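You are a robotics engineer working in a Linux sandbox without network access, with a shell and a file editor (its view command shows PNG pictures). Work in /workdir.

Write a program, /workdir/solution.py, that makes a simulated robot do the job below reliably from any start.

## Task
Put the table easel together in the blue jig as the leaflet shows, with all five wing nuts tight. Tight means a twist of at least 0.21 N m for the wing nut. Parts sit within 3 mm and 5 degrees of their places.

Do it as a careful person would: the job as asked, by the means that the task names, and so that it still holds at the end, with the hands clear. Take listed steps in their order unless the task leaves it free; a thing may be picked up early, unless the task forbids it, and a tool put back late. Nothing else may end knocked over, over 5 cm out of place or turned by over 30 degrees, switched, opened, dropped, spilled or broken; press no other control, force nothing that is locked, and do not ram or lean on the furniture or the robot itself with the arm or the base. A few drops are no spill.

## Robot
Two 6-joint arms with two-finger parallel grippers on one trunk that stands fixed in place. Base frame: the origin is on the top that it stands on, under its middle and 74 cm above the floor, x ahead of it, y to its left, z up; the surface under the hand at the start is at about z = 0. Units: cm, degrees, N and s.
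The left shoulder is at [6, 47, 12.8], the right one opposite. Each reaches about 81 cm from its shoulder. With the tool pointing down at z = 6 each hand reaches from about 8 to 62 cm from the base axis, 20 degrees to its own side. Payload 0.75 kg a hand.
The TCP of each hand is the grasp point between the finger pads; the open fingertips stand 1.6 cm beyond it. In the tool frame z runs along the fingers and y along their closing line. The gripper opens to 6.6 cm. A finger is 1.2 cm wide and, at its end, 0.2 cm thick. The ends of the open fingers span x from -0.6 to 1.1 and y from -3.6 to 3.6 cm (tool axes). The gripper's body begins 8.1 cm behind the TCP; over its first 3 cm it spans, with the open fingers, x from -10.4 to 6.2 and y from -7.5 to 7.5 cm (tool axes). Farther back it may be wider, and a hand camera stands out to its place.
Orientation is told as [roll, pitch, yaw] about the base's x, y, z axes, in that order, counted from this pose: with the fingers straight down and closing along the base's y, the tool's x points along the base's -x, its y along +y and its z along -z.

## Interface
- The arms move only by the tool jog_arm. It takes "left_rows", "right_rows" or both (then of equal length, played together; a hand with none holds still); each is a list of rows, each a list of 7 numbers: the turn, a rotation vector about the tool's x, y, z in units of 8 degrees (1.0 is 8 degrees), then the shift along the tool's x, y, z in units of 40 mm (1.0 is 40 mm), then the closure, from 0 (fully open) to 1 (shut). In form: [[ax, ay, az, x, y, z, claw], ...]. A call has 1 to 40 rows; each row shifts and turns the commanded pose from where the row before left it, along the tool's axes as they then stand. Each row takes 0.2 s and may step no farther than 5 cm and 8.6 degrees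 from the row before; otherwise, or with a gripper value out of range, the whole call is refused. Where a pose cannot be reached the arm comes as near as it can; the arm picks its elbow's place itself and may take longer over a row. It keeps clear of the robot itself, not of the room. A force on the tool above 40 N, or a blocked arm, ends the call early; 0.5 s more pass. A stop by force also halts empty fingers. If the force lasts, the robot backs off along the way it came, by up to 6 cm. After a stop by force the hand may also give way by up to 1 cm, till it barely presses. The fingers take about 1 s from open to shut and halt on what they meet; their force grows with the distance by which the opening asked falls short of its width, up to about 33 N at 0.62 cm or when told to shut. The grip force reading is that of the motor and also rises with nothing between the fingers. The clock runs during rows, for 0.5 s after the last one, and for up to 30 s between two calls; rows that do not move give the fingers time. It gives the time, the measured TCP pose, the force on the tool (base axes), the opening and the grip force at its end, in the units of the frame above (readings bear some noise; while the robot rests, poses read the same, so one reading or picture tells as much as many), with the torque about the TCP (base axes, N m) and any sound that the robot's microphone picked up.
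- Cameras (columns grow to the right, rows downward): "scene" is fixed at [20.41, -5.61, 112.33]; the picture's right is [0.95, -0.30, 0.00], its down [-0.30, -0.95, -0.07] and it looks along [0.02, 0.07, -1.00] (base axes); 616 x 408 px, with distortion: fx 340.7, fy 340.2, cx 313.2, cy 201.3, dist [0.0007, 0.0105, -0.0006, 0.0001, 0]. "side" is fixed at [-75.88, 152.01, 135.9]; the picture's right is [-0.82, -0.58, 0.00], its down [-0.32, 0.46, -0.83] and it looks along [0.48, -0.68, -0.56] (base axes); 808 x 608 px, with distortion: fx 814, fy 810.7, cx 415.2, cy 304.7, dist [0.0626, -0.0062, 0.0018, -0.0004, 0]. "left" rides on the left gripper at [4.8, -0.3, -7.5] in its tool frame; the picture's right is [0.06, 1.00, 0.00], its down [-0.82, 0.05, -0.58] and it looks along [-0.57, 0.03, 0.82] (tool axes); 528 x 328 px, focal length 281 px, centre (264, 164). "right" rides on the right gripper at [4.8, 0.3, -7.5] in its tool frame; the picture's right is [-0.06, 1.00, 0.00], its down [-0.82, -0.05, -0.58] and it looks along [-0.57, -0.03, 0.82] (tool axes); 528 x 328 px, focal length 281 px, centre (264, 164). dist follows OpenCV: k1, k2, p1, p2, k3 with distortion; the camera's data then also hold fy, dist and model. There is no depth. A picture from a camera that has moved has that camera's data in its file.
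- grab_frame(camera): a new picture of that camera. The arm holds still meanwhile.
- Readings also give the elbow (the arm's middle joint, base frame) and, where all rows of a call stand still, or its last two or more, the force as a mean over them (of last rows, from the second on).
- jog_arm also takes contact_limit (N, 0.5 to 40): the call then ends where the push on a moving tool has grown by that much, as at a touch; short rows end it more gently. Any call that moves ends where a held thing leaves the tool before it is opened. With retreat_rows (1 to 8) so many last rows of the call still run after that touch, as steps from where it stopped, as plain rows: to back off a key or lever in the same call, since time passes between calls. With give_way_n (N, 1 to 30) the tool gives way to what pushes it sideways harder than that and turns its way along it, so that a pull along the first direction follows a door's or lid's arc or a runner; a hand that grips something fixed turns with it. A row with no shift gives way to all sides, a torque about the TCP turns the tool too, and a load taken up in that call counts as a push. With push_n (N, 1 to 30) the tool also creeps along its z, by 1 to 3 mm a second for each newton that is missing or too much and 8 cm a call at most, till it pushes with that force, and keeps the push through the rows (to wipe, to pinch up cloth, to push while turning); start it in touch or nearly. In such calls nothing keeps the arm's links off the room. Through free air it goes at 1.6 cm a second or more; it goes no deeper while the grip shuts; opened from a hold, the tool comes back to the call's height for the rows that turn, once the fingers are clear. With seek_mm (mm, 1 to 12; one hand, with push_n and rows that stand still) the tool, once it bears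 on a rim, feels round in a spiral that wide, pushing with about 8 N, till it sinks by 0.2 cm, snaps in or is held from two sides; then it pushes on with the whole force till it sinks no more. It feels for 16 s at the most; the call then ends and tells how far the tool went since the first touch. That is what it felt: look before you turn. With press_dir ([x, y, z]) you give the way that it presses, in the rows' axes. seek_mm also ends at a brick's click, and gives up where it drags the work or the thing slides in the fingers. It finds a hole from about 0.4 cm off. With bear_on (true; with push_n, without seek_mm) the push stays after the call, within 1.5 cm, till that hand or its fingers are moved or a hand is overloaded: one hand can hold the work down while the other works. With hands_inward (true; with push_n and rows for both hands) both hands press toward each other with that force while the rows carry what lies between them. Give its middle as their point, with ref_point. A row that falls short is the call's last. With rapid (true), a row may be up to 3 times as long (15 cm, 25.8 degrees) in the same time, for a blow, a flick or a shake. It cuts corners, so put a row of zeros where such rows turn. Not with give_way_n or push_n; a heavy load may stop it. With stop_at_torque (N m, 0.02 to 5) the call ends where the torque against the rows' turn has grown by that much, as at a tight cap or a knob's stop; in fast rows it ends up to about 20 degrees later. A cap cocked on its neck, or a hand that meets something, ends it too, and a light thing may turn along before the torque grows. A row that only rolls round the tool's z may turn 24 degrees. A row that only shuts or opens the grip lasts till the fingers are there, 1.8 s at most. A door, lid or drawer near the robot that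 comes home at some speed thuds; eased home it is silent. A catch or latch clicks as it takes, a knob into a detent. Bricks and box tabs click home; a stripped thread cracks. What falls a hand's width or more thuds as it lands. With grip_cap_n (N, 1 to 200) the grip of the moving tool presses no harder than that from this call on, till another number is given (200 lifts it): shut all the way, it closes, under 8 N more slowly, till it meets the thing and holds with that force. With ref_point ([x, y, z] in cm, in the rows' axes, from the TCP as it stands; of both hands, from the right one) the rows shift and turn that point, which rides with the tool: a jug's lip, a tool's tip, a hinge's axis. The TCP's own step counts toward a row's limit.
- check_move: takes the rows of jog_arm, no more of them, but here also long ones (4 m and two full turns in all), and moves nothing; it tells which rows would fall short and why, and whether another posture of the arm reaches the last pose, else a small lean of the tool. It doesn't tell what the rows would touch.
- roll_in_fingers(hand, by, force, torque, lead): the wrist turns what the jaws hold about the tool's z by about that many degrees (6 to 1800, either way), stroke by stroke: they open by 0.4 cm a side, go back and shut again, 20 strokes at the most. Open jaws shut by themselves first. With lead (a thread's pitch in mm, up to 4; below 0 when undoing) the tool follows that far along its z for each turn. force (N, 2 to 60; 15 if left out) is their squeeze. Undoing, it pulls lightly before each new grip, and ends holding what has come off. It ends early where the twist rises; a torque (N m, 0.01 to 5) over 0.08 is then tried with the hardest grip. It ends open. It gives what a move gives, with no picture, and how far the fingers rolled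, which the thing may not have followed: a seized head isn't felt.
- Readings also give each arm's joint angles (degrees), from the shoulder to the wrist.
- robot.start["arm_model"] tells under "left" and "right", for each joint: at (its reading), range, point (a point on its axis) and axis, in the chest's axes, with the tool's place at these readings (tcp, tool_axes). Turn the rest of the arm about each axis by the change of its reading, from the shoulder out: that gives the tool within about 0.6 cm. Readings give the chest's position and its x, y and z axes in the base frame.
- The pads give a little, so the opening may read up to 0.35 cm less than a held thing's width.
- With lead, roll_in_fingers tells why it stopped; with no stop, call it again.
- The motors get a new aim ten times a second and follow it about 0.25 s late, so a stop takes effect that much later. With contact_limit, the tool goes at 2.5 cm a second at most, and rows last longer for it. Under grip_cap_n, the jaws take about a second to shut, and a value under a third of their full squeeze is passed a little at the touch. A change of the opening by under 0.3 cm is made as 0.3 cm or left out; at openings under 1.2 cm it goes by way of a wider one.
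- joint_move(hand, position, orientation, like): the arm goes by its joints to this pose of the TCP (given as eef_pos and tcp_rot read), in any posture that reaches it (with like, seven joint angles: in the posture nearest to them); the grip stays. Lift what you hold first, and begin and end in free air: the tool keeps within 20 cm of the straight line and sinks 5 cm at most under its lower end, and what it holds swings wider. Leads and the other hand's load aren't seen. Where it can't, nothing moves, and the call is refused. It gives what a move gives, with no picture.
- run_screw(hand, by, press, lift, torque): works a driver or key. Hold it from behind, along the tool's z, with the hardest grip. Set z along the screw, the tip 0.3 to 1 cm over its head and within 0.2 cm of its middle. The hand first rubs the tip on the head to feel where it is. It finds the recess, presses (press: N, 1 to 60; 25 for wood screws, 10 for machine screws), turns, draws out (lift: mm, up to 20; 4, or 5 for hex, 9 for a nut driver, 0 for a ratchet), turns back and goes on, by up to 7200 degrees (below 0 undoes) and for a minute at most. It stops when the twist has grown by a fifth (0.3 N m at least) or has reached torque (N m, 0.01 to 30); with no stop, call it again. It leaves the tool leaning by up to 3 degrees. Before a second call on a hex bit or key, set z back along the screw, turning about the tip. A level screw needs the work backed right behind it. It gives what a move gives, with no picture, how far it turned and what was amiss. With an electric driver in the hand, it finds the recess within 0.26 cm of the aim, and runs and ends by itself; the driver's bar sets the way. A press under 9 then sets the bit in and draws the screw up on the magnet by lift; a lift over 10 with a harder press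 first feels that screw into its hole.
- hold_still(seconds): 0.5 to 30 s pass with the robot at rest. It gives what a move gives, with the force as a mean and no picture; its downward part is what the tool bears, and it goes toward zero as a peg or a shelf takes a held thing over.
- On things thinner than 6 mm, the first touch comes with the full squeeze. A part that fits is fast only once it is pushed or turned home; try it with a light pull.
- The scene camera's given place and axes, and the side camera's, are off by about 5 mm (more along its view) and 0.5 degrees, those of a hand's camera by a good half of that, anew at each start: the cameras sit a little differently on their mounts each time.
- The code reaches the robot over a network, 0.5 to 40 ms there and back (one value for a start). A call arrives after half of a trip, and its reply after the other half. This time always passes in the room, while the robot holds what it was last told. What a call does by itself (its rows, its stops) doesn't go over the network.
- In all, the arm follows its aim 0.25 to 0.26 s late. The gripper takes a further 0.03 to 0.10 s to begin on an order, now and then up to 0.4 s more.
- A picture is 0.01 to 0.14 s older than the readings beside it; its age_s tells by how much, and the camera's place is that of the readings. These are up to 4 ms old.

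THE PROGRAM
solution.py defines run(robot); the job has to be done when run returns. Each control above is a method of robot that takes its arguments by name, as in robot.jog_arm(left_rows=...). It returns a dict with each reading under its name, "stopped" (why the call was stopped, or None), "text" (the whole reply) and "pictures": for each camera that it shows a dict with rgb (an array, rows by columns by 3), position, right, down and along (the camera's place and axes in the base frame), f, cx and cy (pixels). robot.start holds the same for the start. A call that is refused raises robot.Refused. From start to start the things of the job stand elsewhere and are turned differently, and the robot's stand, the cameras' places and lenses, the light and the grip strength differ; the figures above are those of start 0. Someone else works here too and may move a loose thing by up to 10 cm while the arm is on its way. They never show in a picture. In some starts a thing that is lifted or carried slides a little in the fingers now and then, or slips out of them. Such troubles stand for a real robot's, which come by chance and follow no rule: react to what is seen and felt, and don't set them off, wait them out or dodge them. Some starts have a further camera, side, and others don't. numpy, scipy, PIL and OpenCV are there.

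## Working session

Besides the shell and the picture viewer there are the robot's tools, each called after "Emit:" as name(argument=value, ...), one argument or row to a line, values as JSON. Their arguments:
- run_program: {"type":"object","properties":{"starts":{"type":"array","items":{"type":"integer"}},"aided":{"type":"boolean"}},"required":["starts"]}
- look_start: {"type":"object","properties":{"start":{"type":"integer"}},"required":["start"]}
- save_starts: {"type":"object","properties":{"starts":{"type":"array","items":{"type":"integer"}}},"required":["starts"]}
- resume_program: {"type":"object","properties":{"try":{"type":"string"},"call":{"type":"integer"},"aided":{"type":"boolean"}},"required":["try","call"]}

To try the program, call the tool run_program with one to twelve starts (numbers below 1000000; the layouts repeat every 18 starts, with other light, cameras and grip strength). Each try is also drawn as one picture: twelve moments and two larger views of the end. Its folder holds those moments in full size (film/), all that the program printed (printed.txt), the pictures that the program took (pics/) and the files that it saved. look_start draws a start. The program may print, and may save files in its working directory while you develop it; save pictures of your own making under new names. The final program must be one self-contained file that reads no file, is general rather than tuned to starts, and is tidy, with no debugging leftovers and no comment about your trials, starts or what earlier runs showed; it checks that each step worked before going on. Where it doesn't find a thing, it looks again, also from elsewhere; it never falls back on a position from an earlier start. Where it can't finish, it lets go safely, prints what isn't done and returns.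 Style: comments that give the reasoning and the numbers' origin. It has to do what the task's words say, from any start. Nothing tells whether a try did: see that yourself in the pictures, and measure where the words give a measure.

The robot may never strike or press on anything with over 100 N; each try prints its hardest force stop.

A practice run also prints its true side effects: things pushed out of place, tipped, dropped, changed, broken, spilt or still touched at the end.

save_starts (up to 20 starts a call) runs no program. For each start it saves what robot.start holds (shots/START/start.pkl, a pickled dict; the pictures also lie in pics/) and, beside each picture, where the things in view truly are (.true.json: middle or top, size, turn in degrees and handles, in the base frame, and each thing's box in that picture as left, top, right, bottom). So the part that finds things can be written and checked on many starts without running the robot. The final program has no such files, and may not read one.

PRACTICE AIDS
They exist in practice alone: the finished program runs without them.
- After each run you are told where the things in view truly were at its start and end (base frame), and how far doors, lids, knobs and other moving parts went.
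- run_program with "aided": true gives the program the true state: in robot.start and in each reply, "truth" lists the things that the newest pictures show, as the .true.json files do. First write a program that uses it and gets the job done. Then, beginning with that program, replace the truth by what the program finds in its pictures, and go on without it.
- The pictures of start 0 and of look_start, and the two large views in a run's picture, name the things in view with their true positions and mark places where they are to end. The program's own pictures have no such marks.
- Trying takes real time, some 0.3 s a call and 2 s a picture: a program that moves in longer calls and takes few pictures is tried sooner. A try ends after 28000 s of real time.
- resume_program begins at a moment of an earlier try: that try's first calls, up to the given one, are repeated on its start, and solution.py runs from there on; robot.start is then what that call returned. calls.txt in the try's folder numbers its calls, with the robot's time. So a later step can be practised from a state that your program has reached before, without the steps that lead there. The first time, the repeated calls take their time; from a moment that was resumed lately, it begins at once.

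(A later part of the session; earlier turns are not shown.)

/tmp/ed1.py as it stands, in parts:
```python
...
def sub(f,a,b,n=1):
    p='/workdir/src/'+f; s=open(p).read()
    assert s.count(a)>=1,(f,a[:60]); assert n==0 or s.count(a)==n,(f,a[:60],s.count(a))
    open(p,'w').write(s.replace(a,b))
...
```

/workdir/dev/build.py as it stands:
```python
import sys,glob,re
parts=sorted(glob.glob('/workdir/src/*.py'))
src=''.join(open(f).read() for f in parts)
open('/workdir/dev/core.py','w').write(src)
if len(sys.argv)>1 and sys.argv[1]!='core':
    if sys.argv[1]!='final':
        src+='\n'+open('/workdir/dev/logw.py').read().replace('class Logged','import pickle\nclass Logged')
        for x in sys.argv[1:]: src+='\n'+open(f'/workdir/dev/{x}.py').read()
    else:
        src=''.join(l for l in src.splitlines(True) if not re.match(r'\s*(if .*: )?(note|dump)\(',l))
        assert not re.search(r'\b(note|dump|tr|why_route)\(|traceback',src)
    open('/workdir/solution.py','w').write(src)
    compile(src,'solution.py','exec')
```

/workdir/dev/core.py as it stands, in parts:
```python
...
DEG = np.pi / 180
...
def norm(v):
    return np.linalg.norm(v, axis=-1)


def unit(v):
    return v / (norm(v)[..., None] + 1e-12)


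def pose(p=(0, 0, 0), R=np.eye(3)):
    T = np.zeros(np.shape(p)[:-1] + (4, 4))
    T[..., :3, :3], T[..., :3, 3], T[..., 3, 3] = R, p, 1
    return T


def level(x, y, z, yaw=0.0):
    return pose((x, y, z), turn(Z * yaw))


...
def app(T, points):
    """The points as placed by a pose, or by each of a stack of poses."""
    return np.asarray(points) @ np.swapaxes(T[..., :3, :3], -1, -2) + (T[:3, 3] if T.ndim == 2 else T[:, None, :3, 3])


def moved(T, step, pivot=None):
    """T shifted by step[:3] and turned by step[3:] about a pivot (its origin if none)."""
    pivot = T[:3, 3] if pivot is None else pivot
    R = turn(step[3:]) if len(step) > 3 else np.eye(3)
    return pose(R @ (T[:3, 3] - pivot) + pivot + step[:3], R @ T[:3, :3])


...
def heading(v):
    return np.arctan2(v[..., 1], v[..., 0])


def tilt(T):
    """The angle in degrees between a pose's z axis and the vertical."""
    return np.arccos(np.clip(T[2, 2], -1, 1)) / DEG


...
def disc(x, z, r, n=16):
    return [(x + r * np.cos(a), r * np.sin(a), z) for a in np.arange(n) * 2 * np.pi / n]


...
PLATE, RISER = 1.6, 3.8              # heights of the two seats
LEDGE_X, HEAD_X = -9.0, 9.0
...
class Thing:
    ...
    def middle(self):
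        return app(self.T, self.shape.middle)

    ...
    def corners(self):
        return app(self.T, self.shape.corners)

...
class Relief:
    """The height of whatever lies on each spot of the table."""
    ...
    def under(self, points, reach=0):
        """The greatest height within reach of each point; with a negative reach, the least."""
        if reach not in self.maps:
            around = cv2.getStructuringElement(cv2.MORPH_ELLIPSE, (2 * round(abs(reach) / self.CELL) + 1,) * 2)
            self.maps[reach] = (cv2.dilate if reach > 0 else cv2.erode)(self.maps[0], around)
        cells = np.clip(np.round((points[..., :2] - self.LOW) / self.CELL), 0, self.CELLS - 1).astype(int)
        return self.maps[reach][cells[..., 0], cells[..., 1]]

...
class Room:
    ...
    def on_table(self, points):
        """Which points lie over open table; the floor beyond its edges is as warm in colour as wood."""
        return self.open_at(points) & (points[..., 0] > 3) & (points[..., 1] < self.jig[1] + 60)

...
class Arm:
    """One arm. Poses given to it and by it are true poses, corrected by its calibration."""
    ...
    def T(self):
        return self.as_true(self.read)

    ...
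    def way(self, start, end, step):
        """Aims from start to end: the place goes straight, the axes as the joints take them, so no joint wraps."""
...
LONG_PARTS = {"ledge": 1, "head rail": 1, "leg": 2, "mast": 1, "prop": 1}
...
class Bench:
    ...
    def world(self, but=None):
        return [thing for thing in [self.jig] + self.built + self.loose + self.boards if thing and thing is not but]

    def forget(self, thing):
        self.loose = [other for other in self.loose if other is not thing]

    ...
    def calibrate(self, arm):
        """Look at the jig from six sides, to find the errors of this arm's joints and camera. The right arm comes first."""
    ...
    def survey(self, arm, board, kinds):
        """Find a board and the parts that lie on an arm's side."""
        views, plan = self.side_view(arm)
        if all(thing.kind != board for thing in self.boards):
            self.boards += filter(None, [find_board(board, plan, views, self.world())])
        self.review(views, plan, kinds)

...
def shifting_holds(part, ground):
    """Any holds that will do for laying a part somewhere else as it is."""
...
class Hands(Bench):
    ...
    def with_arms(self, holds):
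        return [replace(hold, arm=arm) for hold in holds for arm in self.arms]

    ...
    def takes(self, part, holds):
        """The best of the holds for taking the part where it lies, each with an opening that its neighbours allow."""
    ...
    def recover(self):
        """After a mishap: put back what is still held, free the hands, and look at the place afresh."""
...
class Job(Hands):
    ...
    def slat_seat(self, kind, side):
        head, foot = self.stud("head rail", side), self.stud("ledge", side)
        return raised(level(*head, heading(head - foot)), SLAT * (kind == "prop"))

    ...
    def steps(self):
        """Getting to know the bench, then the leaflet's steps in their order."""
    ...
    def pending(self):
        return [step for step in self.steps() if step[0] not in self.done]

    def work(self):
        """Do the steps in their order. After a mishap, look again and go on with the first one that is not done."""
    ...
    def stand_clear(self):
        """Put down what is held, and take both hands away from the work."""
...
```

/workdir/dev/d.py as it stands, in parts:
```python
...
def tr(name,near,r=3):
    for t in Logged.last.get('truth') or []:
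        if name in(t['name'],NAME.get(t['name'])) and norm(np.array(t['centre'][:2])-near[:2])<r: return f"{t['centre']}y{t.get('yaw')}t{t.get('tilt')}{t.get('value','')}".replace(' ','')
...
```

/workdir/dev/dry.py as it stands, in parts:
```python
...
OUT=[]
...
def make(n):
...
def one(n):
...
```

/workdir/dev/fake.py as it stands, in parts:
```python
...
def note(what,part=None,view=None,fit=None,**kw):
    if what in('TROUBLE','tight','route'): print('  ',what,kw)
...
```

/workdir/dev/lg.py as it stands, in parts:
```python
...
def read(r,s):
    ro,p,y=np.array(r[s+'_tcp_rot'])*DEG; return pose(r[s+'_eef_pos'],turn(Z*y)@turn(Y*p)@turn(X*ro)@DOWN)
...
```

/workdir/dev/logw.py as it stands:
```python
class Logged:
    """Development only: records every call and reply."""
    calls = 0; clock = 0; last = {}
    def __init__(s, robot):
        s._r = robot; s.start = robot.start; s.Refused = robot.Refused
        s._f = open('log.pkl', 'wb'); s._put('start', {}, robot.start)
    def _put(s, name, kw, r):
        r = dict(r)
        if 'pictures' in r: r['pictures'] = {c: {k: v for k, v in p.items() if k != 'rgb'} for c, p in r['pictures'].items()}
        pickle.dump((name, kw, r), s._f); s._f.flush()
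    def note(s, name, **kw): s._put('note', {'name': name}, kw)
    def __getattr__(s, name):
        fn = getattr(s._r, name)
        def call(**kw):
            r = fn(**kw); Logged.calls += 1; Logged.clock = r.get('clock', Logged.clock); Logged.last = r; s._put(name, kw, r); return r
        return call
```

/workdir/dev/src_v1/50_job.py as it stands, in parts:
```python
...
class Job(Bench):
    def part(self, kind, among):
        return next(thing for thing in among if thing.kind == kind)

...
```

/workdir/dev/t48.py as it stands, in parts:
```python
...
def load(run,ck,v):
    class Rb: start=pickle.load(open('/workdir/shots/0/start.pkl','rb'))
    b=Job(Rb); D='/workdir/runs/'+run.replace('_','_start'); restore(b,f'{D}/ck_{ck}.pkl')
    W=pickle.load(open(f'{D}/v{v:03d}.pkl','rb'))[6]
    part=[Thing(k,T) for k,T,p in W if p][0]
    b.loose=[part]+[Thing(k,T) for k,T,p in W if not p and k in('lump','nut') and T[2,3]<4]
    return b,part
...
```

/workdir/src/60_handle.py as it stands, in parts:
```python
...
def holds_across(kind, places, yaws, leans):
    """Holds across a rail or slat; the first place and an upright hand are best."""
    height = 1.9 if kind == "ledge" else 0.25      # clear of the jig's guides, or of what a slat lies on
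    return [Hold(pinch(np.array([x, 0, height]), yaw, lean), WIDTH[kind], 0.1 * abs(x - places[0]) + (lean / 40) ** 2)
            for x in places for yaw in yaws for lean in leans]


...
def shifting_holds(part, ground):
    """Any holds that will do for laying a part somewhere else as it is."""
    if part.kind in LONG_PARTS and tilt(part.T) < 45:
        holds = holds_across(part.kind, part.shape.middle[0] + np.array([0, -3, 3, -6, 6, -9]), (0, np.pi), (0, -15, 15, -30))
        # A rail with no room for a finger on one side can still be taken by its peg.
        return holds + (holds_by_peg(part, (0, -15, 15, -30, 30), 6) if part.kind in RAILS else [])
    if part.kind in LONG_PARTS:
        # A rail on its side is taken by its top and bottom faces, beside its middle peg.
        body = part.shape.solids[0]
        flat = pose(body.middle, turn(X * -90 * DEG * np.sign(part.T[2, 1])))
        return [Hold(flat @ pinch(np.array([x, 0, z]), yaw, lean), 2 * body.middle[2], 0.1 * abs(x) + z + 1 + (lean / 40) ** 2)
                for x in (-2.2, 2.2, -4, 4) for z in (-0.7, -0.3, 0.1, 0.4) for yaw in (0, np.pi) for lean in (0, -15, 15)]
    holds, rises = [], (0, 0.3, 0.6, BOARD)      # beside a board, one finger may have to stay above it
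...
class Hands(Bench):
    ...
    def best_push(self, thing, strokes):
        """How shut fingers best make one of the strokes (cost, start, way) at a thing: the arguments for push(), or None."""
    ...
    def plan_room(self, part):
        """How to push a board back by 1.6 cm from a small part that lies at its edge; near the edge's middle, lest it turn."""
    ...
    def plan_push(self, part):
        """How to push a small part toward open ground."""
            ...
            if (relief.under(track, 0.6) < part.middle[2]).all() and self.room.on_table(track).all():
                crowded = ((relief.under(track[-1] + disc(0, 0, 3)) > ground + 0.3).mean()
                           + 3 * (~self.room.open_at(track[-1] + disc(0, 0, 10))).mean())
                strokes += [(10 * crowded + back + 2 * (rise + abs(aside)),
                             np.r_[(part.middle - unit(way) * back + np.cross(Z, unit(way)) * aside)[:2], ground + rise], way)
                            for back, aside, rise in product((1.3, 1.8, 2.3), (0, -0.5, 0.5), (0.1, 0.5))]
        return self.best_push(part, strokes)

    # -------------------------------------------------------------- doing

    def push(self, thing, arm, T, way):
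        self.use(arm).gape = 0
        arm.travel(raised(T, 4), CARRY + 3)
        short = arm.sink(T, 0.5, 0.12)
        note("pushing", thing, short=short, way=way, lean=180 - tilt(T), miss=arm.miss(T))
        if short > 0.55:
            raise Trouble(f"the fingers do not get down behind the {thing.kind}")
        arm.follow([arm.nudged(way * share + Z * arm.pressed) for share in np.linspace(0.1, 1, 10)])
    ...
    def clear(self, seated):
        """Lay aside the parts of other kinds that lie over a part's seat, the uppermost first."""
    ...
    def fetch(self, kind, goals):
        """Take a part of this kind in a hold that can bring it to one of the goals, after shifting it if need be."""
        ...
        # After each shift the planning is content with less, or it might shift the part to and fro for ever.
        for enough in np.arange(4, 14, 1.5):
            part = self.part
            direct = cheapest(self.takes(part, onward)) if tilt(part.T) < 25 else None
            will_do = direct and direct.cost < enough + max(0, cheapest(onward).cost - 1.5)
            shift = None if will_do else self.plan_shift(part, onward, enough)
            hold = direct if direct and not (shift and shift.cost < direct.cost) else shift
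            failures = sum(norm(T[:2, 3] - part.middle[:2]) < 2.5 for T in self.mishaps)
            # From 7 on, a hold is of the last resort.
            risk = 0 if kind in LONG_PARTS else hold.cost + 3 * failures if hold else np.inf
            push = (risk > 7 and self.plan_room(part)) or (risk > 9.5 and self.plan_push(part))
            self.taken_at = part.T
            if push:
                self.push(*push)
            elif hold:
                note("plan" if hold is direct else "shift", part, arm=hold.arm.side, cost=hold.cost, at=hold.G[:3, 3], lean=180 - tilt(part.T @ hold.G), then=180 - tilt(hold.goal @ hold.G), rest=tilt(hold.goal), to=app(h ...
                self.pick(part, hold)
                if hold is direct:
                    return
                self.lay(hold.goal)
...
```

```bash
cd /workdir; cat > /tmp/ed9.py <<'EOF'
exec(open('/tmp/ed1.py').read())
f='/workdir/src/60_handle.py'
sub(f,"""        holds = holds_across(part.kind, part.shape.middle[0] + np.array([0, -3, 3, -6, 6, -9]), (0, np.pi), (0, -15, 15, -30))
""","""        wood, places = part.shape.solids[0].corners[:, 0], part.shape.middle[0] + np.array([0, -3, 3, -6, 6, -9, 9, -11, 11])
        holds = holds_across(part.kind, places[(wood.min() < places) & (places < wood.max())], (0, np.pi), (0, -15, 15, -30))
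""")
sub(f,"""    # -------------------------------------------------------------- doing
""","""    def plan_slide(self, part):
        \"\"\"How to push a long part lengthwise out of a gap that leaves no room for a finger beside it.\"\"\"
        relief, strokes = Relief(self.world(part)), []
        ground, half = part.corners[:, 2].min(), np.ptp(part.shape.corners[:, 0]) / 2
        for ahead in np.outer((1, -1), unit(part.T[:3, 0] * (1, 1, 0))):
            track = part.middle + np.outer(np.linspace(half, half + 5, 11), ahead)
            if (relief.under(track, 0.6) < ground + 0.2).all() and self.room.on_table(track).all():
                crowded = (relief.under(track[6] + disc(0, 0, 2.5)) > ground + 0.3).mean()
                start = np.r_[(part.middle - ahead * (half + 2))[:2], ground + 0.2]
                strokes += [(10 * crowded + 2 * abs(aside), start + np.cross(Z, ahead) * aside, 6 * ahead)
                            for aside in (0, -0.5, 0.5)]
        return self.best_push(part, strokes)

    # -------------------------------------------------------------- doing
""")
sub(f,"""            # From 7 on, a hold is of the last resort.
            risk = 0 if kind in LONG_PARTS else hold.cost + 3 * failures if hold else np.inf
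            push = (risk > 7 and self.plan_room(part)) or (risk > 9.5 and self.plan_push(part))
""","""            risk = hold.cost + 3 * failures if hold else np.inf      # from 7 on, a hold is of the last resort
            push = (not hold and self.plan_slide(part) if kind in LONG_PARTS else
                    (risk > 7 and self.plan_room(part)) or (risk > 9.5 and self.plan_push(part)))
""")
EOF
cat /tmp/ed1.py; python /tmp/ed9.py; python dev/build.py core; cat > /tmp/chk2.py <<'EOF'
exec(open('/workdir/dev/dry.py').read().split("def one(n)")[0])
def case(a):
    n,kind,x,y,yaw=a
    b=make(n); OUT.clear()
    for k,xx,z in (('ledge',LEDGE_X,PLATE),('head rail',HEAD_X,RISER)):
        b.loose=[t for t in b.loose if t.kind!=k]; b.built.append(Thing(k,b.jig.T@level(xx,0,z,90*DEG)))
    p=min([t for t in b.loose if t.kind==kind],key=lambda t:norm(t.middle-b.jig.middle))
    p.T=level(x,y,0,yaw*DEG)@pose(-p.shape.middle*(1,1,0))
    b.locate=lambda k,a:p
    def pick(part,hold): b.forget(part); b.hold=hold
    def lay(goal): p.T=goal; b.loose.append(p)
    def push(part,arm,T,way): OUT.append(f'PUSH{arm.side[0]}{way.round(1)}lean{180-tilt(T):.0f}'); part.T=moved(part.T,way*.7)
    b.pick=pick;b.lay=lay;b.push=push
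    try: b.fetch(kind,[b.slat_seat(kind,-1 if kind=='leg' else 0)])
    except Trouble as e: OUT.append(f'<<{e}>>')
    return f'{n} {kind} {x:.1f},{y:.1f},{yaw:.0f} '+' '.join(OUT)
def cases():
    yield 8,'leg',30.1,-20.9,4
    for n in (8,2,9,13,0):
        b=make(n)
        for kind in ('leg','prop'):
            for bd in b.boards+[b.jig]:
                h=bd.shape.corners.max(0)[1]
                for s in ((1,-1) if bd is b.jig else (-np.sign(bd.T[1,3]-b.jig.T[1,3])*np.sign(bd.T[1,1]),)):
                    q=app(bd.T,(0,s*(h+1.15),0)); yield n,kind,q[0],q[1],heading(bd.T[:3,0])/DEG
from multiprocessing import Pool
for s in Pool(2).imap(case,list(cases())): print(s,flush=True)
EOF
time python /tmp/chk2.py
```

```text
import re
def sub(f,a,b,n=1):
    p='/workdir/src/'+f; s=open(p).read()
    assert s.count(a)>=1,(f,a[:60]); assert n==0 or s.count(a)==n,(f,a[:60],s.count(a))
    open(p,'w').write(s.replace(a,b))
def between(f,a,b,new):
    p='/workdir/src/'+f; s=open(p).read(); i=s.index(a); j=s.index(b,i) if b else len(s)
    open(p,'w').write(s[:i]+new+s[j:])
8 leg 30.1,-20.9,4 <<no hand can take the leg as it lies>>
8 leg 32.0,-21.2,5 <<no hand can take the leg as it lies>>
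8 leg 30.5,13.1,0 <<no hand can take the leg as it lies>>
8 leg 30.5,-16.2,0 <<no hand can take the leg as it lies>>
8 prop 32.0,-21.2,5 <<no hand can take the prop as it lies>>
8 prop 30.5,13.1,0 <<no hand can take the prop as it lies>>
8 prop 30.5,-16.2,0 <<no hand can take the prop as it lies>>
2 leg 38.0,-26.5,0 <<no hand can take the leg as it lies>>
2 leg 33.4,13.0,-8 <<no hand can take the leg as it lies>>
2 leg 35.5,8.1,0 <<no hand can take the leg as it lies>>
2 leg 35.5,-21.2,0 <<no hand can take the leg as it lies>>
2 prop 38.0,-26.5,0 <<no hand can take the prop as it lies>>
2 prop 33.4,13.0,-8 <<no hand can take the prop as it lies>>
2 prop 35.5,8.1,0 <<no hand can take the prop as it lies>>
2 prop 35.5,-21.2,0 <<no hand can take the prop as it lies>>
9 leg 28.0,-26.5,0 <<no hand can take the leg as it lies>>
9 leg 25.4,15.7,-2 <<no hand can take the leg as it lies>>
9 leg 25.5,8.1,0 <<no hand can take the leg as it lies>>
9 leg 25.5,-21.2,0 <<no hand can take the leg as it lies>>
9 prop 28.0,-26.5,0 <<no hand can take the prop as it lies>>
9 prop 25.4,15.7,-2 <<no hand can take the prop as it lies>>
9 prop 25.5,8.1,0 <<no hand can take the prop as it lies>>
9 prop 25.5,-21.2,0 <<no hand can take the prop as it lies>>
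13 leg 37.4,-22.8,0 <<no hand can take the leg as it lies>>
13 leg 35.5,13.1,0 <<no hand can take the leg as it lies>>
13 leg 35.5,-16.2,0 <<no hand can take the leg as it lies>>
13 prop 37.4,-22.8,0 <<no hand can take the prop as it lies>>
13 prop 35.5,13.1,0 <<no hand can take the prop as it lies>>
13 prop 35.5,-16.2,0 <<no hand can take the prop as it lies>>
0 leg 33.0,-21.5,0 <<no hand can take the leg as it lies>>
0 leg 30.5,13.1,0 <<no hand can take the leg as it lies>>
0 leg 30.5,-16.2,0 <<no hand can take the leg as it lies>>
0 prop 33.0,-21.5,0 <<no hand can take the prop as it lies>>
0 prop 30.5,13.1,0 <<no hand can take the prop as it lies>>
0 prop 30.5,-16.2,0 <<no hand can take the prop as it lies>>Traceback (most recent call last):
  File "/tmp/ed9.py", line 3, in <module>
    sub(f,"""        holds = holds_across(part.kind, part.shape.middle[0] + np.array([0, -3, 3, -6, 6, -9]), (0, np.pi), (0, -15, 15, -30))
    ~~~^^^^^^^^^^^^^^^^^^^^^^^^^^^^^^^^^^^^^^^^^^^^^^^^^^^^^^^^^^^^^^^^^^^^^^^^^^^^^^^^^^^^^^^^^^^^^^^^^^^^^^^^^^^^^^^^^^^^^^^^^^^^^^^^^^^^
    ""","""        wood, places = part.shape.solids[0].corners[:, 0], part.shape.middle[0] + np.array([0, -3, 3, -6, 6, -9, 9, -11, 11])
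    ^^^^^^^^^^^^^^^^^^^^^^^^^^^^^^^^^^^^^^^^^^^^^^^^^^^^^^^^^^^^^^^^^^^^^^^^^^^^^^^^^^^^^^^^^^^^^^^^^^^^^^^^^^^^^^^^^^^^^^^^^^^^^^^^^^^^
            holds = holds_across(part.kind, places[(wood.min() < places) & (places < wood.max())], (0, np.pi), (0, -15, 15, -30))
            ^^^^^^^^^^^^^^^^^^^^^^^^^^^^^^^^^^^^^^^^^^^^^^^^^^^^^^^^^^^^^^^^^^^^^^^^^^^^^^^^^^^^^^^^^^^^^^^^^^^^^^^^^^^^^^^^^^^^^
    """)
    ^^^^
  File "<string>", line 3, in sub
FileNotFoundError: [Errno 2] No such file or directory: '/workdir/src//workdir/src/60_handle.py'

real	0m1.687s
user	0m2.165s
sys	0m0.188s
```

```bash
cd /workdir; sed -i "s#f='/workdir/src/60_handle.py'#f='60_handle.py'#" /tmp/ed9.py; python /tmp/ed9.py; python dev/build.py core; time python /tmp/chk2.py | cut -c1-200
```

```text
8 leg 30.1,-20.9,4 PUSHr[-6.  -0.4 -0. ]lean0 (r1.0 w2.0 0>0 r0@25,-27) leg:r0.0/0
8 leg 32.0,-21.2,5 PUSHr[-6.  -0.5 -0. ]lean0 (r1.2 w2.0 0>0 r0@31,-27) leg:r0.0/0
8 leg 30.5,13.1,0 PUSHl[-6. -0. -0.]lean0 PUSHl[-6. -0. -0.]lean0 (l1.4 w2.0 0>0 r0@30,-2) leg:r0.1/10
8 leg 30.5,-16.2,0 PUSHr[-6. -0. -0.]lean0 PUSHr[-6. -0. -0.]lean0 (r1.2 w2.0 0>0 r0@25,-27) leg:r0.0/0
8 prop 32.0,-21.2,5 PUSHr[6.  0.5 0. ]lean0 <<no hand can take the prop as it lies>>
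8 prop 30.5,13.1,0 PUSHl[-6. -0. -0.]lean0 PUSHl[-6. -0. -0.]lean0 (l1.2 w1.8 0>0 r0@25,23) pro:l0.0/0
8 prop 30.5,-16.2,0 PUSHr[-6. -0. -0.]lean0 PUSHr[-6. -0. -0.]lean0 (r1.2 w1.8 0>0 r0@25,-27) pro:r0.0/0
2 leg 38.0,-26.5,0 PUSHr[-6. -0. -0.]lean0 (r1.3 w2.0 0>0 r0@36,-32) leg:r0.1/10
2 leg 33.4,13.0,-8 PUSHl[ 5.9 -0.8  0. ]lean0 PUSHl[-5.9  0.8 -0. ]lean14 PUSHl[ 5.9 -0.8  0. ]lean0 PUSHl[-5.9  0.8 -0. ]lean14 PUSHl[ 5.9 -0.8  0. ]lean0 PUSHl[-5.9  0.8 -0. ]lean14 PUSHl[ 5.9 -0.8 
2 leg 35.5,8.1,0 PUSHl[-6. -0. -0.]lean14 PUSHl[-6. -0. -0.]lean0 (l1.3 w2.0 0>0 r0@36,-7) leg:r0.0/0
2 leg 35.5,-21.2,0 PUSHr[-6. -0. -0.]lean0 PUSHr[-6. -0. -0.]lean0 (r1.3 w2.0 0>0 r0@36,-32) leg:r0.1/10
2 prop 38.0,-26.5,0 PUSHr[-6. -0. -0.]lean0 (r1.2 w1.8 0>0 r0@36,-32) pro:r0.0/0
2 prop 33.4,13.0,-8 PUSHl[ 5.9 -0.8  0. ]lean0 PUSHl[-5.9  0.8 -0. ]lean14 PUSHl[ 5.9 -0.8  0. ]lean0 PUSHl[-5.9  0.8 -0. ]lean14 PUSHl[ 5.9 -0.8  0. ]lean0 PUSHl[-5.9  0.8 -0. ]lean14 PUSHl[ 5.9 -0.8
2 prop 35.5,8.1,0 PUSHl[-6. -0. -0.]lean14 PUSHl[-6. -0. -0.]lean0 (l1.3 w1.8 0>0 r0@36,-7) pro:r0.0/0
2 prop 35.5,-21.2,0 PUSHr[-6. -0. -0.]lean0 PUSHr[-6. -0. -0.]lean0 (r1.2 w1.8 0>0 r0@36,-32) pro:r0.0/0
9 leg 28.0,-26.5,0 PUSHr[-6. -0. -0.]lean0 (r1.5 w2.0 0>0 r0@32,-42) leg:r0.0/0
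9 leg 25.4,15.7,-2 PUSHl[ 6.  -0.2  0. ]lean0 <<no hand can take the leg as it lies>>
9 leg 25.5,8.1,0 PUSHl[-6. -0. -0.]lean0 PUSHl[-6. -0. -0.]lean0 (r1.3 w2.0 0>0 r0@26,-7) leg:r0.0/0
9 leg 25.5,-21.2,0 PUSHr[-6. -0. -0.]lean0 PUSHr[-6. -0. -0.]lean0 (r1.3 w2.0 0>0 r0@26,-7) leg:r0.0/0
9 prop 28.0,-26.5,0 PUSHr[-6. -0. -0.]lean0 (r1.5 w1.8 0>0 r0@32,-42) pro:r0.0/0
9 prop 25.4,15.7,-2 PUSHl[ 6.  -0.2  0. ]lean0 PUSHl[-6.   0.2 -0. ]lean14 PUSHl[ 6.  -0.2  0. ]lean0 PUSHl[-6.   0.2 -0. ]lean14 PUSHl[ 6.  -0.2  0. ]lean0 PUSHl[-6.   0.2 -0. ]lean14 PUSHl[ 6.  -0.2
9 prop 25.5,8.1,0 PUSHl[-6. -0. -0.]lean0 PUSHl[-6. -0. -0.]lean0 (l1.3 w1.8 0>0 r0@20,18) pro:l0.1/10
9 prop 25.5,-21.2,0 PUSHr[-6. -0. -0.]lean0 PUSHr[-6. -0. -0.]lean0 (r1.3 w1.8 0>0 r0@26,-7) pro:r0.0/0
13 leg 37.4,-22.8,0 PUSHr[-6. -0. -0.]lean0 (r1.2 w2.0 0>0 r0@36,-27) leg:r0.0/0
13 leg 35.5,13.1,0 PUSHl[-6. -0. -0.]lean0 PUSHl[-6. -0. -0.]lean0 (l1.4 w2.0 0>0 r0@36,-2) leg:r0.1/10
13 leg 35.5,-16.2,0 PUSHr[-6. -0. -0.]lean0 PUSHr[-6. -0. -0.]lean0 (r1.2 w2.0 0>0 r0@30,-27) leg:r0.0/0
13 prop 37.4,-22.8,0 PUSHr[-6. -0. -0.]lean0 (r1.2 w1.8 0>0 r0@36,-27) pro:r0.0/0
13 prop 35.5,13.1,0 PUSHl[-6. -0. -0.]lean0 PUSHl[-6. -0. -0.]lean0 (l1.2 w1.8 0>0 r0@30,23) pro:l0.1/10
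13 prop 35.5,-16.2,0 PUSHr[-6. -0. -0.]lean0 PUSHr[-6. -0. -0.]lean0 (r1.2 w1.8 0>0 r0@30,-27) pro:r0.0/0
0 leg 33.0,-21.5,0 PUSHr[-6. -0. -0.]lean0 (r1.3 w2.0 0>0 r0@25,-27) leg:r0.0/0
0 leg 30.5,13.1,0 PUSHl[-6. -0. -0.]lean0 PUSHl[-6. -0. -0.]lean0 (l1.4 w2.0 0>0 r0@30,-2) leg:r0.1/10
0 leg 30.5,-16.2,0 PUSHr[-6. -0. -0.]lean0 PUSHr[-6. -0. -0.]lean0 (r1.2 w2.0 0>0 r0@25,-27) leg:r0.0/0
0 prop 33.0,-21.5,0 PUSHr[-6. -0. -0.]lean0 (r1.3 w1.8 0>0 r0@25,-27) pro:r0.0/0
0 prop 30.5,13.1,0 PUSHl[-6. -0. -0.]lean0 PUSHl[-6. -0. -0.]lean0 (l1.2 w1.8 0>0 r0@25,23) pro:l0.0/0
0 prop 30.5,-16.2,0 PUSHr[-6. -0. -0.]lean0 PUSHr[-6. -0. -0.]lean0 (r1.2 w1.8 0>0 r0@25,-27) pro:r0.0/0
real	0m6.986s
user	0m12.622s
sys	0m0.401s
```

```bash
cd /workdir; cat > /tmp/ed9.py <<'EOF'
exec(open('/tmp/ed1.py').read())
f='60_handle.py'
sub(f,"""                crowded = (relief.under(track[6] + disc(0, 0, 2.5)) > ground + 0.3).mean()
                start = np.r_[(part.middle - ahead * (half + 2))[:2], ground + 0.2]
                strokes += [(10 * crowded + 2 * abs(aside), start + np.cross(Z, ahead) * aside, 6 * ahead)
                            for aside in (0, -0.5, 0.5)]
""","""                # There is more room toward the robot than toward the leaflet.
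                cost = 10 * (relief.under(track[6] + disc(0, 0, 2.5)) > ground + 0.3).mean() + 5 * ahead[0]
                start = np.r_[(part.middle - ahead * (half + 2))[:2], ground + 0.2]
                strokes += [(cost + 2 * abs(aside), start + np.cross(Z, ahead) * aside, 6 * ahead) for aside in (0, -0.5, 0.5)]
""")
EOF
python /tmp/ed9.py; python dev/build.py core; time python /tmp/chk2.py | cut -c1-200 | grep -E '<<|PUSH.*PUSH.*PUSH|^2 .* 33.4|^9 .* 25.4|^8 prop 32'
```

```text
8 prop 32.0,-21.2,5 PUSHr[-6.  -0.5 -0. ]lean0 (r1.2 w1.8 0>0 r0@31,-27) pro:r0.0/0
2 leg 33.4,13.0,-8 PUSHl[-5.9  0.8 -0. ]lean0 PUSHl[-5.9  0.8 -0. ]lean0 (l1.5 w2.0 0>0 r0@36,-7) leg:r0.0/0
2 prop 33.4,13.0,-8 PUSHl[-5.9  0.8 -0. ]lean0 PUSHl[-5.9  0.8 -0. ]lean0 (l1.5 w1.8 0>0 r0@36,-7) pro:r0.0/0
9 leg 25.4,15.7,-2 PUSHl[-6.   0.2 -0. ]lean0 PUSHl[-6.   0.2 -0. ]lean0 (l1.6 w2.0 0>0 r0@26,-7) leg:r0.1/10
9 prop 25.4,15.7,-2 PUSHl[-6.   0.2 -0. ]lean0 PUSHl[-6.   0.2 -0. ]lean0 (l1.1 w1.8 0>0 r0@20,18) pro:l0.1/10
real	0m6.717s
user	0m12.127s
sys	0m0.375s
```

```bash
cd /workdir; python dev/build.py d e7 e8
```

```text
(no output)
```

Emit:
resume_program(
  try="038_start278",
  call=339,
  aided=true,
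)

```text
start 278: the program ran to its end; ended at 940 s after 446 calls; force stops 0; side effects: none; picture: runs/041_start278/film.png
truly, at the start (base frame, cm): picture ledge middle [32.5, -25.8, 3.8], turned 5.0 degrees; head rail middle [32.9, -31.0, 3.0], turned 5.0 degrees; easel leg middle [31.9, 39.9, 1.7], turned -89.0 degrees; easel leg middle [32.1, 34.3, 1.7], turned -89.0 degrees; easel mast middle [32.3, 28.7, 1.7], turned -89.0 degrees; hinged prop middle [42.3, 23.3, 1.5], turned -89.0 degrees; thick washer middle [42.6, -39.0, 2.1], turned -85.0 degrees; wing nut middle [18.5, -34.9, 0.9], turned 50.0 degrees; wing nut middle [24.5, -45.3, 1.6], turned 23.0 degrees; wing nut middle [40.7, -42.7, 1.6], turned -158.0 degrees; wing nut middle [46.5, -37.6, 1.6], turned -110.0 degrees; wing nut middle [28.1, -35.7, 1.6], turned -34.0 degrees; easel jig middle [30.5, -1.6, 2.4], turned -90.0 degrees; easel leaflet middle [60.9, -1.1, 13.3], turned -91.0 degrees; prop leg middle [30.2, 23.1, 1.6], turned to 0.0 degrees (shut 0.0, open 30.0); rail board middle [33.2, -33.8, 1.0], turned -85.0 degrees
truly, at the end (base frame, cm): picture ledge middle [21.5, -1.6, 4.3], turned -90.0 degrees; head rail middle [39.5, -1.6, 5.7], turned 90.0 degrees; easel leg middle [28.8, 6.2, 5.6], turned -100.0 degrees; easel leg middle [28.9, -9.5, 5.6], turned -80.0 degrees; easel mast middle [33.3, -1.6, 5.6], turned -90.0 degrees; hinged prop middle [42.3, 23.3, 1.5], turned -89.0 degrees; thick washer middle [42.6, -39.0, 2.1], turned -85.0 degrees; wing nut middle [18.5, -34.9, 0.9], turned 50.0 degrees; wing nut middle [24.5, -45.3, 1.6], turned 24.0 degrees; wing nut middle [40.7, -42.7, 1.6], turned -158.0 degrees; wing nut middle [46.5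, -37.6, 1.6], turned -110.0 degrees; wing nut middle [28.1, -35.7, 1.6], turned -34.0 degrees; rail board middle [33.2, -33.8, 1.0], turned -85.0 degrees; leg board middle [32.2, 31.5, 0.6], turned -89.0 degrees; prop leg middle [30.2, 23.1, 1.6], turned to 0.0 degrees (shut 0.0, open 30.0); blue team shirt middle [60.4, 37.0, 3.1], its own corners (two of the hem, then the upper outer ends) [[63.6, 38.2, 0.9], [61.0, 38.8, 0.1], [54.6, 45.7, 0.1], [63.1, 27.1, 0.2]], the middle of its top edge [56.0, 35.4, 0.2], 21% lying open
truly, parts that move: prop leg turns from 0 (shut) to 30 (open) degrees: 0 at the start, 0 to 0 on the way, 0 at the end
Trouble with the left leg: the head rail has left its seat.
left []
```

```bash
cd /workdir; cut -c1-200 runs/041_start278/notes.txt | sed -n '14,200p' | grep -vE ' held | hover |home' | head -50
```

```text
[61|511s] missed? head rail 0.07/134 #12 marks=0.07
[65|518s] missed? head rail 0.00/83 #13 marks=0.00
[65|518s] TROUBLE step=the left leg why=the head rail has left its seat
[73|530s] still? leg rating=0.96 moved=0.07
[73|530s] oblong #14 share=0.65 p=47.06,-4.76,2.00 yaw=86.00
[77|538s] is head rail #16 p=47.78,-4.50,1.87 tilt=0.15 all=hea0.80 hea0.28 hea0.24 hea0.22 second=#15
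[77|538s] clear leg arm=right cost=0.45 at=-10.51,0.00,1.92 to=30.34,-26.78,1.62
[99|560s] gripped leg short=-0.10 opening=1.87 miss=-0.04,-0.03,0.11,-0.13,0.24,0.24 pressed=0.42 F=1.10
[113|576s] laid leg short=0.07 pressed=0.27 opening=1.87 F=14.00
[115|580s] shift head rail arm=right cost=6.56 at=0.00,0.58,3.07 lean=15.13 then=15.00 rest=0.00 to=30.31,-1.78,3.45 w=0.50 open=2.30
[134|603s] gripped head rail short=0.04 opening=0.42 miss=0.12,0.12,-0.12,-0.00,-0.23,0.19 pressed=0.40 F=-0.20
[147|619s] laid head rail short=0.01 pressed=0.00 opening=0.42 F=4.30
[149|622s] plan head rail arm=right cost=0.00 at=-2.17,0.00,1.92 lean=0.00 then=0.00 rest=0.00 to=39.31,-1.76,5.65 w=2.20 open=4.00
[168|643s] gripped head rail short=0.00 opening=2.08 miss=0.05,-0.04,0.10,-0.14,0.29,-0.01 pressed=0.04 F=2.00
[191|665s] lowered head rail short=0.48 miss=-0.01,-0.06,-0.48,-0.27,0.38,-0.08 force=2.60,4.90,11.90 pressed=1.58
[224|694s] lowered head rail short=0.24 miss=0.02,-0.13,-0.24,-0.52,0.23,-0.11 force=1.50,3.30,13.10 pressed=0.83
[230|706s] measured head rail #29 score=0.76 gap=0.08,0.05,0.01,-0.12,-1.12,0.04 second=#28 tr=[39.5,-1.6,5.7]y90.0t0
[230|706s] DONE step=the head rail
[230|706s] plan leg arm=right cost=0.00 at=-15.45,0.00,1.92 lean=0.00 then=0.00 rest=0.00 to=28.64,-9.68,5.55 w=2.00 open=3.80
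[248|726s] gripped leg short=0.03 opening=1.87 miss=-0.03,0.07,0.09,-0.15,-0.14,-0.03 pressed=0.00 F=6.10
[281|758s] lowered leg short=0.03 miss=-0.00,-0.05,-0.03,-0.45,-0.32,-0.01 force=0.10,-1.30,9.70 pressed=0.32
[288|767s] measured leg #35 score=0.95 gap=0.08,0.02,-0.00,0.99,0.65,0.04 second=#34 tr=[28.9,-9.5,5.6]y-80.0t0
[288|767s] DONE step=the right leg
[288|767s] plan leg arm=left cost=0.00 at=-15.45,0.00,1.92 lean=0.18 then=0.00 rest=0.00 to=28.62,6.12,5.55 w=2.00 open=3.80
[310|791s] gripped leg short=-0.07 opening=1.87 miss=-0.00,-0.01,0.14,0.20,0.43,-0.08 pressed=0.00 F=3.90
[342|823s] lowered leg short=-0.03 miss=-0.07,0.04,0.03,0.19,0.35,-0.04 force=-0.10,-0.30,12.90 pressed=0.30
[349|836s] measured leg #41 score=0.92 gap=0.05,-0.07,0.00,-0.39,0.23,0.11 second=#40 tr=[28.9,6.2,5.6]y-100.0t0
[349|836s] DONE step=the left leg
[349|836s] plan mast arm=left cost=0.00 at=-15.17,0.00,1.92 lean=0.07 then=0.00 rest=0.00 to=33.11,-1.77,5.55 w=2.20 open=4.00
[369|856s] gripped mast short=-0.11 opening=2.08 miss=0.06,-0.05,0.14,0.14,0.35,-0.01 pressed=0.00 F=2.10
[402|889s] lowered mast short=0.79 miss=-0.06,0.12,-0.79,0.51,0.33,-0.37 force=2.00,-3.00,9.40 pressed=0.38
[436|920s] lowered mast short=0.01 miss=-0.10,-0.06,-0.01,1.52,0.27,-0.15 force=1.70,-4.20,10.00 pressed=1.09
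[443|934s] measured mast #50 score=0.99 gap=-0.01,0.06,0.06,-0.03,0.33,0.02 second=#49 tr=[33.3,-1.6,5.6]y-90.0t0
[443|934s] DONE step=the mast
[446|940s] end real=712.12
```

```bash
cd /workdir; sed -n '537,541p' runs/040_start278/calls.txt; cat > dev/e9.py <<'EOF'
def main(b,robot):
    S=b.steps()
    class Rb: start=pickle.load(open('/workdir/shots/0/start.pkl','rb'))
    for a in b.arms: a.given_mount=a.mount=Arm(Rb,a.side,b.room).mount
    b.calibrate(b.right)
    for kind,x,z in (('ledge',LEDGE_X,PLATE),('head rail',HEAD_X,RISER)):
        b.built.append(Thing(kind,b.jig.T@level(x,0,z,90*DEG))); b.done['the '+kind]=b.built[-1]
    b.survey(b.right,'rail board',('leg',))
    for s in S[:4]: b.done[s[0]]=None
    b.steps=lambda:S[:7]
    b.work(); b.stand_clear(); print('left',[s[0] for s in b.pending()])
EOF
python dev/build.py d e7 e9
```

```text
537 675.6 s grab_frame
538 679.0 s jog_arm
539 679.0 s grab_frame
540 679.8 s jog_arm
541 681.5 s jog_arm
```

Emit:
resume_program(
  try="040_start278",
  call=539,
  aided=true,
)

```text
start 278: the program ran to its end; ended at 683 s after 4 calls; force stops 2, the hardest at 44 N; side effects: none; picture: runs/042_start278/film.png
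truly, at the start (base frame, cm): picture ledge middle [32.5, -25.8, 3.8], turned 5.0 degrees; head rail middle [32.9, -31.0, 3.0], turned 5.0 degrees; easel leg middle [31.9, 39.9, 1.7], turned -89.0 degrees; easel leg middle [32.1, 34.3, 1.7], turned -89.0 degrees; easel mast middle [32.3, 28.7, 1.7], turned -89.0 degrees; hinged prop middle [42.3, 23.3, 1.5], turned -89.0 degrees; thick washer middle [42.6, -39.0, 2.1], turned -85.0 degrees; wing nut middle [18.5, -34.9, 0.9], turned 50.0 degrees; wing nut middle [24.5, -45.3, 1.6], turned 23.0 degrees; wing nut middle [40.7, -42.7, 1.6], turned -158.0 degrees; wing nut middle [46.5, -37.6, 1.6], turned -110.0 degrees; wing nut middle [28.1, -35.7, 1.6], turned -34.0 degrees; easel jig middle [30.5, -1.6, 2.4], turned -90.0 degrees; easel leaflet middle [60.9, -1.1, 13.3], turned -91.0 degrees; prop leg middle [30.2, 23.1, 1.6], turned to 0.0 degrees (shut 0.0, open 30.0); rail board middle [33.2, -33.8, 1.0], turned -85.0 degrees
truly, at the end (base frame, cm): picture ledge middle [21.5, -1.6, 4.3], turned -90.0 degrees; head rail middle [46.6, -4.2, 1.9], turned 90.0 degrees; easel leg middle [31.9, 39.9, 1.7], turned -89.0 degrees; easel leg middle [30.7, -26.8, 1.7], turned -90.0 degrees; easel mast middle [32.3, 28.7, 1.7], turned -89.0 degrees; hinged prop middle [42.3, 23.3, 1.5], turned -89.0 degrees; wing nut middle [18.5, -34.9, 0.9], turned 50.0 degrees; wing nut middle [24.5, -45.3, 1.6], turned 23.0 degrees; wing nut middle [40.7, -42.7, 1.6], turned -158.0 degrees; wing nut middle [46.5, -37.6, 1.6], turned -110.0 degrees; leg board middle [32.2, 31.5, 0.6], turned -89.0 degrees; prop leg middle [30.2, 23.1, 1.6], turned to 0.0 degrees (shut 0.0, open 30.0); easel jig middle [30.5, -1.6, 2.4], turned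 -90.0 degrees; rail board middle [33.2, -33.8, 1.0], turned -85.0 degrees; blue team shirt middle [60.4, 37.0, 3.1], its own corners (two of the hem, then the upper outer ends) [[63.6, 38.2, 0.9], [61.0, 38.8, 0.1], [54.6, 45.7, 0.1], [63.1, 27.1, 0.2]], the middle of its top edge [56.0, 35.4, 0.2], 21% lying open; easel leaflet middle [60.9, -1.1, 13.3], turned -91.0 degrees
truly, parts that move: prop leg turns from 0 (shut) to 30 (open) degrees: 0 at the start, 0 to 0 on the way, 0 at the end
```

```bash
cd /workdir; cat > dev/e9.py <<'EOF'
def main(b,robot):
    class Rb: start=pickle.load(open('/workdir/shots/0/start.pkl','rb'))
    for a in b.arms: a.given_mount=a.mount=Arm(Rb,a.side,b.room).mount
    b.calibrate(b.right)
    for kind,x,z in (('ledge',LEDGE_X,PLATE),('head rail',HEAD_X,RISER)):
        b.built.append(Thing(kind,b.jig.T@level(x,0,z,90*DEG)))
    seat=b.slat_seat('leg',-1); leg=Thing('leg',seat); b.loose.append(leg)
    b.survey(b.right,'rail board',())
    b.loose.append(Thing('head rail',level(47.8,-4.5,0,85*DEG)))
    bd=b.boards[0]; s=np.sign(bd.T[1,1]); b.arms=[b.right]
    b.part=leg; h=b.takes(leg,b.with_arms(shifting_holds(leg,4)))[0]; b.pick(leg,h)
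    q=app(bd.T,(0,s*13.9,0)); b.lay(level(q[0],q[1],0,heading(bd.T[:3,0]*np.sign(bd.T[0,0])))@pose(-leg.shape.middle*(1,1,0)))
    y=bd.T[:3,1]*s
    b.push(*b.best_push(leg,[(0,np.r_[(leg.middle+2.0*y)[:2],.2],-3.4*y)]))
    b.forget(leg); b.part=leg; b.taken_at=None; b.recover(); note('STAGED',tr=tr('leg',leg.middle,6))
    b.fetch('leg',[seat]); note('FETCHED',tr=tr('leg',b.part.middle,9))
    b.stand_clear()
EOF
python dev/build.py d e7 e9
```

```text
(no output)
```

Emit:
resume_program(
  try="038_start278",
  call=339,
  aided=true,
)

```text
start 278: the program ran to its end; ended at 526 s after 86 calls; force stops 0; side effects: none; picture: runs/043_start278/film.png
truly, at the start (base frame, cm): picture ledge middle [32.5, -25.8, 3.8], turned 5.0 degrees; head rail middle [32.9, -31.0, 3.0], turned 5.0 degrees; easel leg middle [31.9, 39.9, 1.7], turned -89.0 degrees; easel leg middle [32.1, 34.3, 1.7], turned -89.0 degrees; easel mast middle [32.3, 28.7, 1.7], turned -89.0 degrees; hinged prop middle [42.3, 23.3, 1.5], turned -89.0 degrees; thick washer middle [42.6, -39.0, 2.1], turned -85.0 degrees; wing nut middle [18.5, -34.9, 0.9], turned 50.0 degrees; wing nut middle [24.5, -45.3, 1.6], turned 23.0 degrees; wing nut middle [40.7, -42.7, 1.6], turned -158.0 degrees; wing nut middle [46.5, -37.6, 1.6], turned -110.0 degrees; wing nut middle [28.1, -35.7, 1.6], turned -34.0 degrees; easel jig middle [30.5, -1.6, 2.4], turned -90.0 degrees; easel leaflet middle [60.9, -1.1, 13.3], turned -91.0 degrees; prop leg middle [30.2, 23.1, 1.6], turned to 0.0 degrees (shut 0.0, open 30.0); rail board middle [33.2, -33.8, 1.0], turned -85.0 degrees
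truly, at the end (base frame, cm): picture ledge middle [21.5, -1.6, 4.3], turned -90.0 degrees; head rail middle [48.0, -4.3, 1.9], turned 85.0 degrees; easel leg middle [31.9, 39.9, 1.7], turned -89.0 degrees; easel leg middle [31.7, -21.8, 0.6], turned -84.0 degrees; easel mast middle [32.3, 28.7, 1.7], turned -89.0 degrees; hinged prop middle [42.3, 23.3, 1.5], turned -89.0 degrees; thick washer middle [42.7, -40.0, 2.1], turned -84.0 degrees; wing nut middle [18.5, -35.3, 0.9], turned 41.0 degrees; wing nut middle [24.5, -46.6, 1.6], turned 26.0 degrees; wing nut middle [40.8, -43.8, 1.6], turned -157.0 degrees; wing nut middle [46.6, -38.6, 1.6], turned -109.0 degrees; rail board middle [33.2, -35.0, 1.0], turned -85.0 degrees; leg board middle [32.2, 31.5, 0.6], turned -89.0 degrees; prop leg middle [30.2, 23.1, 1.6], turned to 0.0 degrees (shut 0.0, open 30.0); easel jig middle [30.5, -1.6, 2.4], turned -90.0 degrees; easel leaflet middle [60.9, -1.1, 13.3], turned -91.0 degrees
truly, parts that move: prop leg turns from 0 (shut) to 30 (open) degrees: 0 at the start, 0 to 0 on the way, 0 at the end
```

```bash
cd /workdir; cut -c1-220 runs/043_start278/notes.txt
```

```text
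[14|437s] calibrated n=6 misfit=0.74 jig=30.32,-1.80
[22|447s] board rail board 0.69/525 p=32.73,-33.97,0.91 yaw=4.85
[22|447s] still? leg rating=0.88 moved=0.28
[22|447s] lumps at=46,-38,1 18,-35,0 40,-43,1 28,-36,1 24,-45,1
[24|452s] hover leg 0.96/57 #1 marks=0.83 moved=-0.14,0.03,0.01
[41|468s] gripped leg short=0.00 opening=1.87 miss=0.01,-0.08,0.02,-0.10,0.25,-0.00 pressed=0.02 F=4.80
[54|482s] laid leg short=0.08 pressed=0.20 opening=1.87 F=9.20
[72|502s] pushing leg short=0.00 way=0.29,-3.39,0.00 lean=0.00 miss=-0.02,0.00,-0.00,-0.39,0.30,0.08
[82|519s] still? head rail rating=0.89 moved=0.08
[82|519s] oblong #2 share=0.78 p=32.01,-22.17,2.00 yaw=6.00
[86|526s] is leg #4 p=31.48,-22.00,0.55 tilt=0.08 all=leg0.95 leg0.47 mas0.47 mas0.43 second=#3
[86|526s] lumps at=18,-35,0 28,-37,1 40,-44,1 47,-20,0 42,-45,1
[86|526s] STAGED tr=[31.7,-21.8,0.6]y-84.0t0
Traceback (most recent call last):
  File "solution.py", line 2407, in run
    try: main(b,robot)
         ~~~~^^^^^^^^^
  File "solution.py", line 2455, in main
    b.fetch('leg',[seat]); note('FETCHED',tr=tr('leg',b.part.middle,9))
    ~~~~~~~^^^^^^^^^^^^^^
  File "solution.py", line 1879, in fetch
    raise Trouble(f"no hand can take the {kind} as it lies")
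<run_path>.Trouble: no hand can take the leg as it lies
[86|526s] end real=156.23
```

```bash
cd /workdir; cat > /tmp/chk3.py <<'EOF'
exec(open('/workdir/dev/dry.py').read().split("def one(n)")[0])
b=make(8); b.jig.T=level(30.32,-1.8,0); b.room.jig=b.jig.T[:2,3]
b.boards=[Thing('rail board',level(32.8,-35.1,0,5*DEG))]
b.loose=[Thing('head rail',level(47.8,-4.5,0,85*DEG))]
p=Thing('leg',None); p.T=level(31.48,-22,0,6*DEG)@pose(-p.shape.middle*(1,1,0)); b.loose.append(p)
for arms in ([b.right],):
  b.arms=arms
  r=b.plan_slide(p); print('no lump',r and (r[1].side,r[2][:3,3],180-tilt(r[2]),r[3]))
  b.loose.append(Thing('lump',level(47,-20,0)))
  r=b.plan_slide(p); print('lump',r and (r[1].side,r[2][:3,3],180-tilt(r[2]),r[3]))
EOF
python /tmp/chk3.py; sed -n '/^def find_lumps/,/^def [a-z_]*(/p' src/35_find.py; sed -n '/^class Plan/,/^def /p' src/35_find.py; ls runs/043_start278/pics | tail -12
```

```text
no lump ('right', array([ 46.15, -20.26,   1.87]), np.float64(0.0), array([-5.97, -0.63, -0.  ]))
lump None
def find_lumps(plan, views, world):
    """Small warm patches that no known thing explains, plainest first: wing nuts, for all one can tell from afar."""
    floor = Relief(world).under(plan.grid)
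    evidence = plan.blend(views, [unexplained(view, world) for view in views], floor + 0.5)
    smooth = cv2.GaussianBlur(np.nan_to_num(evidence).astype(np.float32), (0, 0), 0.7 / plan.cell)
    surround = cv2.GaussianBlur(smooth, (0, 0), 2 / plan.cell)
    # A nut by itself stands out by 0.45 to 0.6, and warms its surroundings by less than 0.27.
    peak = np.where(surround < 0.27, smooth - surround, 0)
    lumps = []
    while peak.max() > 0.22:
        cell = np.unravel_index(peak.argmax(), peak.shape)
        lumps.append(Thing("lump", level(*plan.grid[cell], floor[cell])))
        peak[norm(plan.grid - plan.grid[cell]) < 2.3] = 0
    return lumps


def nut_turns(tilts, spins, step):
class Plan:
    """A top view of part of the table: a grid whose rows go along x and whose columns go along y."""

    def __init__(self, low, high, cell, room=None):
        self.low, self.high, self.cell = low, high, cell
        self.grid = np.stack(np.meshgrid(*(np.arange(a, b, cell, float) for a, b in zip(low, high)), indexing="ij"), -1)
        self.table = room.on_table(self.at(0)) if room else True

    def covers(self, point):
        return bool((point[:2] > self.low).all() and (point[:2] < self.high).all())

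    def at(self, z):
        return np.dstack([self.grid, np.broadcast_to(z, self.grid.shape[:2])])

    def gather(self, view, layer, z):
        """A picture's layer laid out at height z (a number or a map); NaN where the picture does not show it."""
        pixels = view.pixel(self.at(z))
        values = view.look_up(layer, pixels)
        values[~(view.shows(pixels) & self.table)] = np.nan
        return values

    def blend(self, views, layers, z):
        """The mean of the views' layers at height z; NaN where none shows it."""
        maps = np.array([self.gather(view, layer, z) for view, layer in zip(views, layers)])
        count = np.isfinite(maps).sum(0)
        return np.where(count > 0, np.nansum(maps, 0) / np.maximum(count, 1), np.nan)

    def oblongs(self, evidence, length, width, rim, yaws, count):
        """The best places (score, x, y, yaw) for an oblong that has evidence (0 to 1) inside and none in its rim."""
        signed = np.nan_to_num(2 * evidence - 1).astype(np.float32)
        reach = int((np.hypot(length, width) / 2 + 1.5 * rim) / self.cell)
        dx, dy = np.mgrid[-reach:reach + 1, -reach:reach + 1] * self.cell
        scores = []
        for yaw in yaws:
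            along, across = abs(dx * np.cos(yaw) + dy * np.sin(yaw)), abs(dy * np.cos(yaw) - dx * np.sin(yaw))
            out = np.maximum(along - length / 2, across - width / 2)
            inner, outer = (out < 0) & (out > -rim), (out > 0) & (out < rim)
            kernel = (inner / inner.sum() - outer / outer.sum()) / 2
            scores.append(cv2.filter2D(signed, -1, kernel.astype(np.float32), borderType=cv2.BORDER_CONSTANT))
        best, which = np.max(scores, 0), np.argmax(scores, 0)
        places = []
        for _ in range(count):
            cell = np.unravel_index(best.argmax(), best.shape)
            yaw = yaws[which[cell]]
            places.append((best[cell], *self.grid[cell], yaw))
            along, across = np.moveaxis(abs((self.grid - self.grid[cell]) @ turn(Z * yaw)[:2, :2]), -1, 0)
            best[(along < length / 2) & (across < width * 0.75)] = -1
        return places


def find_jig(view):
406_right.json
406_right.png
462_right.json
462_right.png
465_right.json
465_right.png
467_right.json
467_right.png
469_right.json
469_right.png
471_right.json
471_right.png
```

```bash
cd /workdir; cat dev/pv.py; python dev/pv.py 3 0.8 043_278 462 465 467 469 471
```

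```text
"""pv.py cols scale run n n n ... : raw pictures of a run"""
import sys,glob,cv2,numpy as np
cols,s,run=int(sys.argv[1]),float(sys.argv[2]),sys.argv[3]; ims=[]
for n in sys.argv[4:]:
    f=glob.glob(f'/workdir/runs/{run.replace("_","_start")}/pics/{int(n):03d}_*.png')[0]
    im=cv2.resize(cv2.imread(f),None,fx=s,fy=s,interpolation=cv2.INTER_CUBIC); cv2.putText(im,f.split('/')[-1][:-4],(3,12),0,.45,(0,255,255)); ims.append(im)
h,w=ims[0].shape[:2]; M=np.zeros((-(-len(ims)//cols)*h,cols*w,3),np.uint8)
for k,i in enumerate(ims): M[k//cols*h:k//cols*h+h,k%cols*w:k%cols*w+w]=i
cv2.imwrite('/workdir/v/a.png',M)
```

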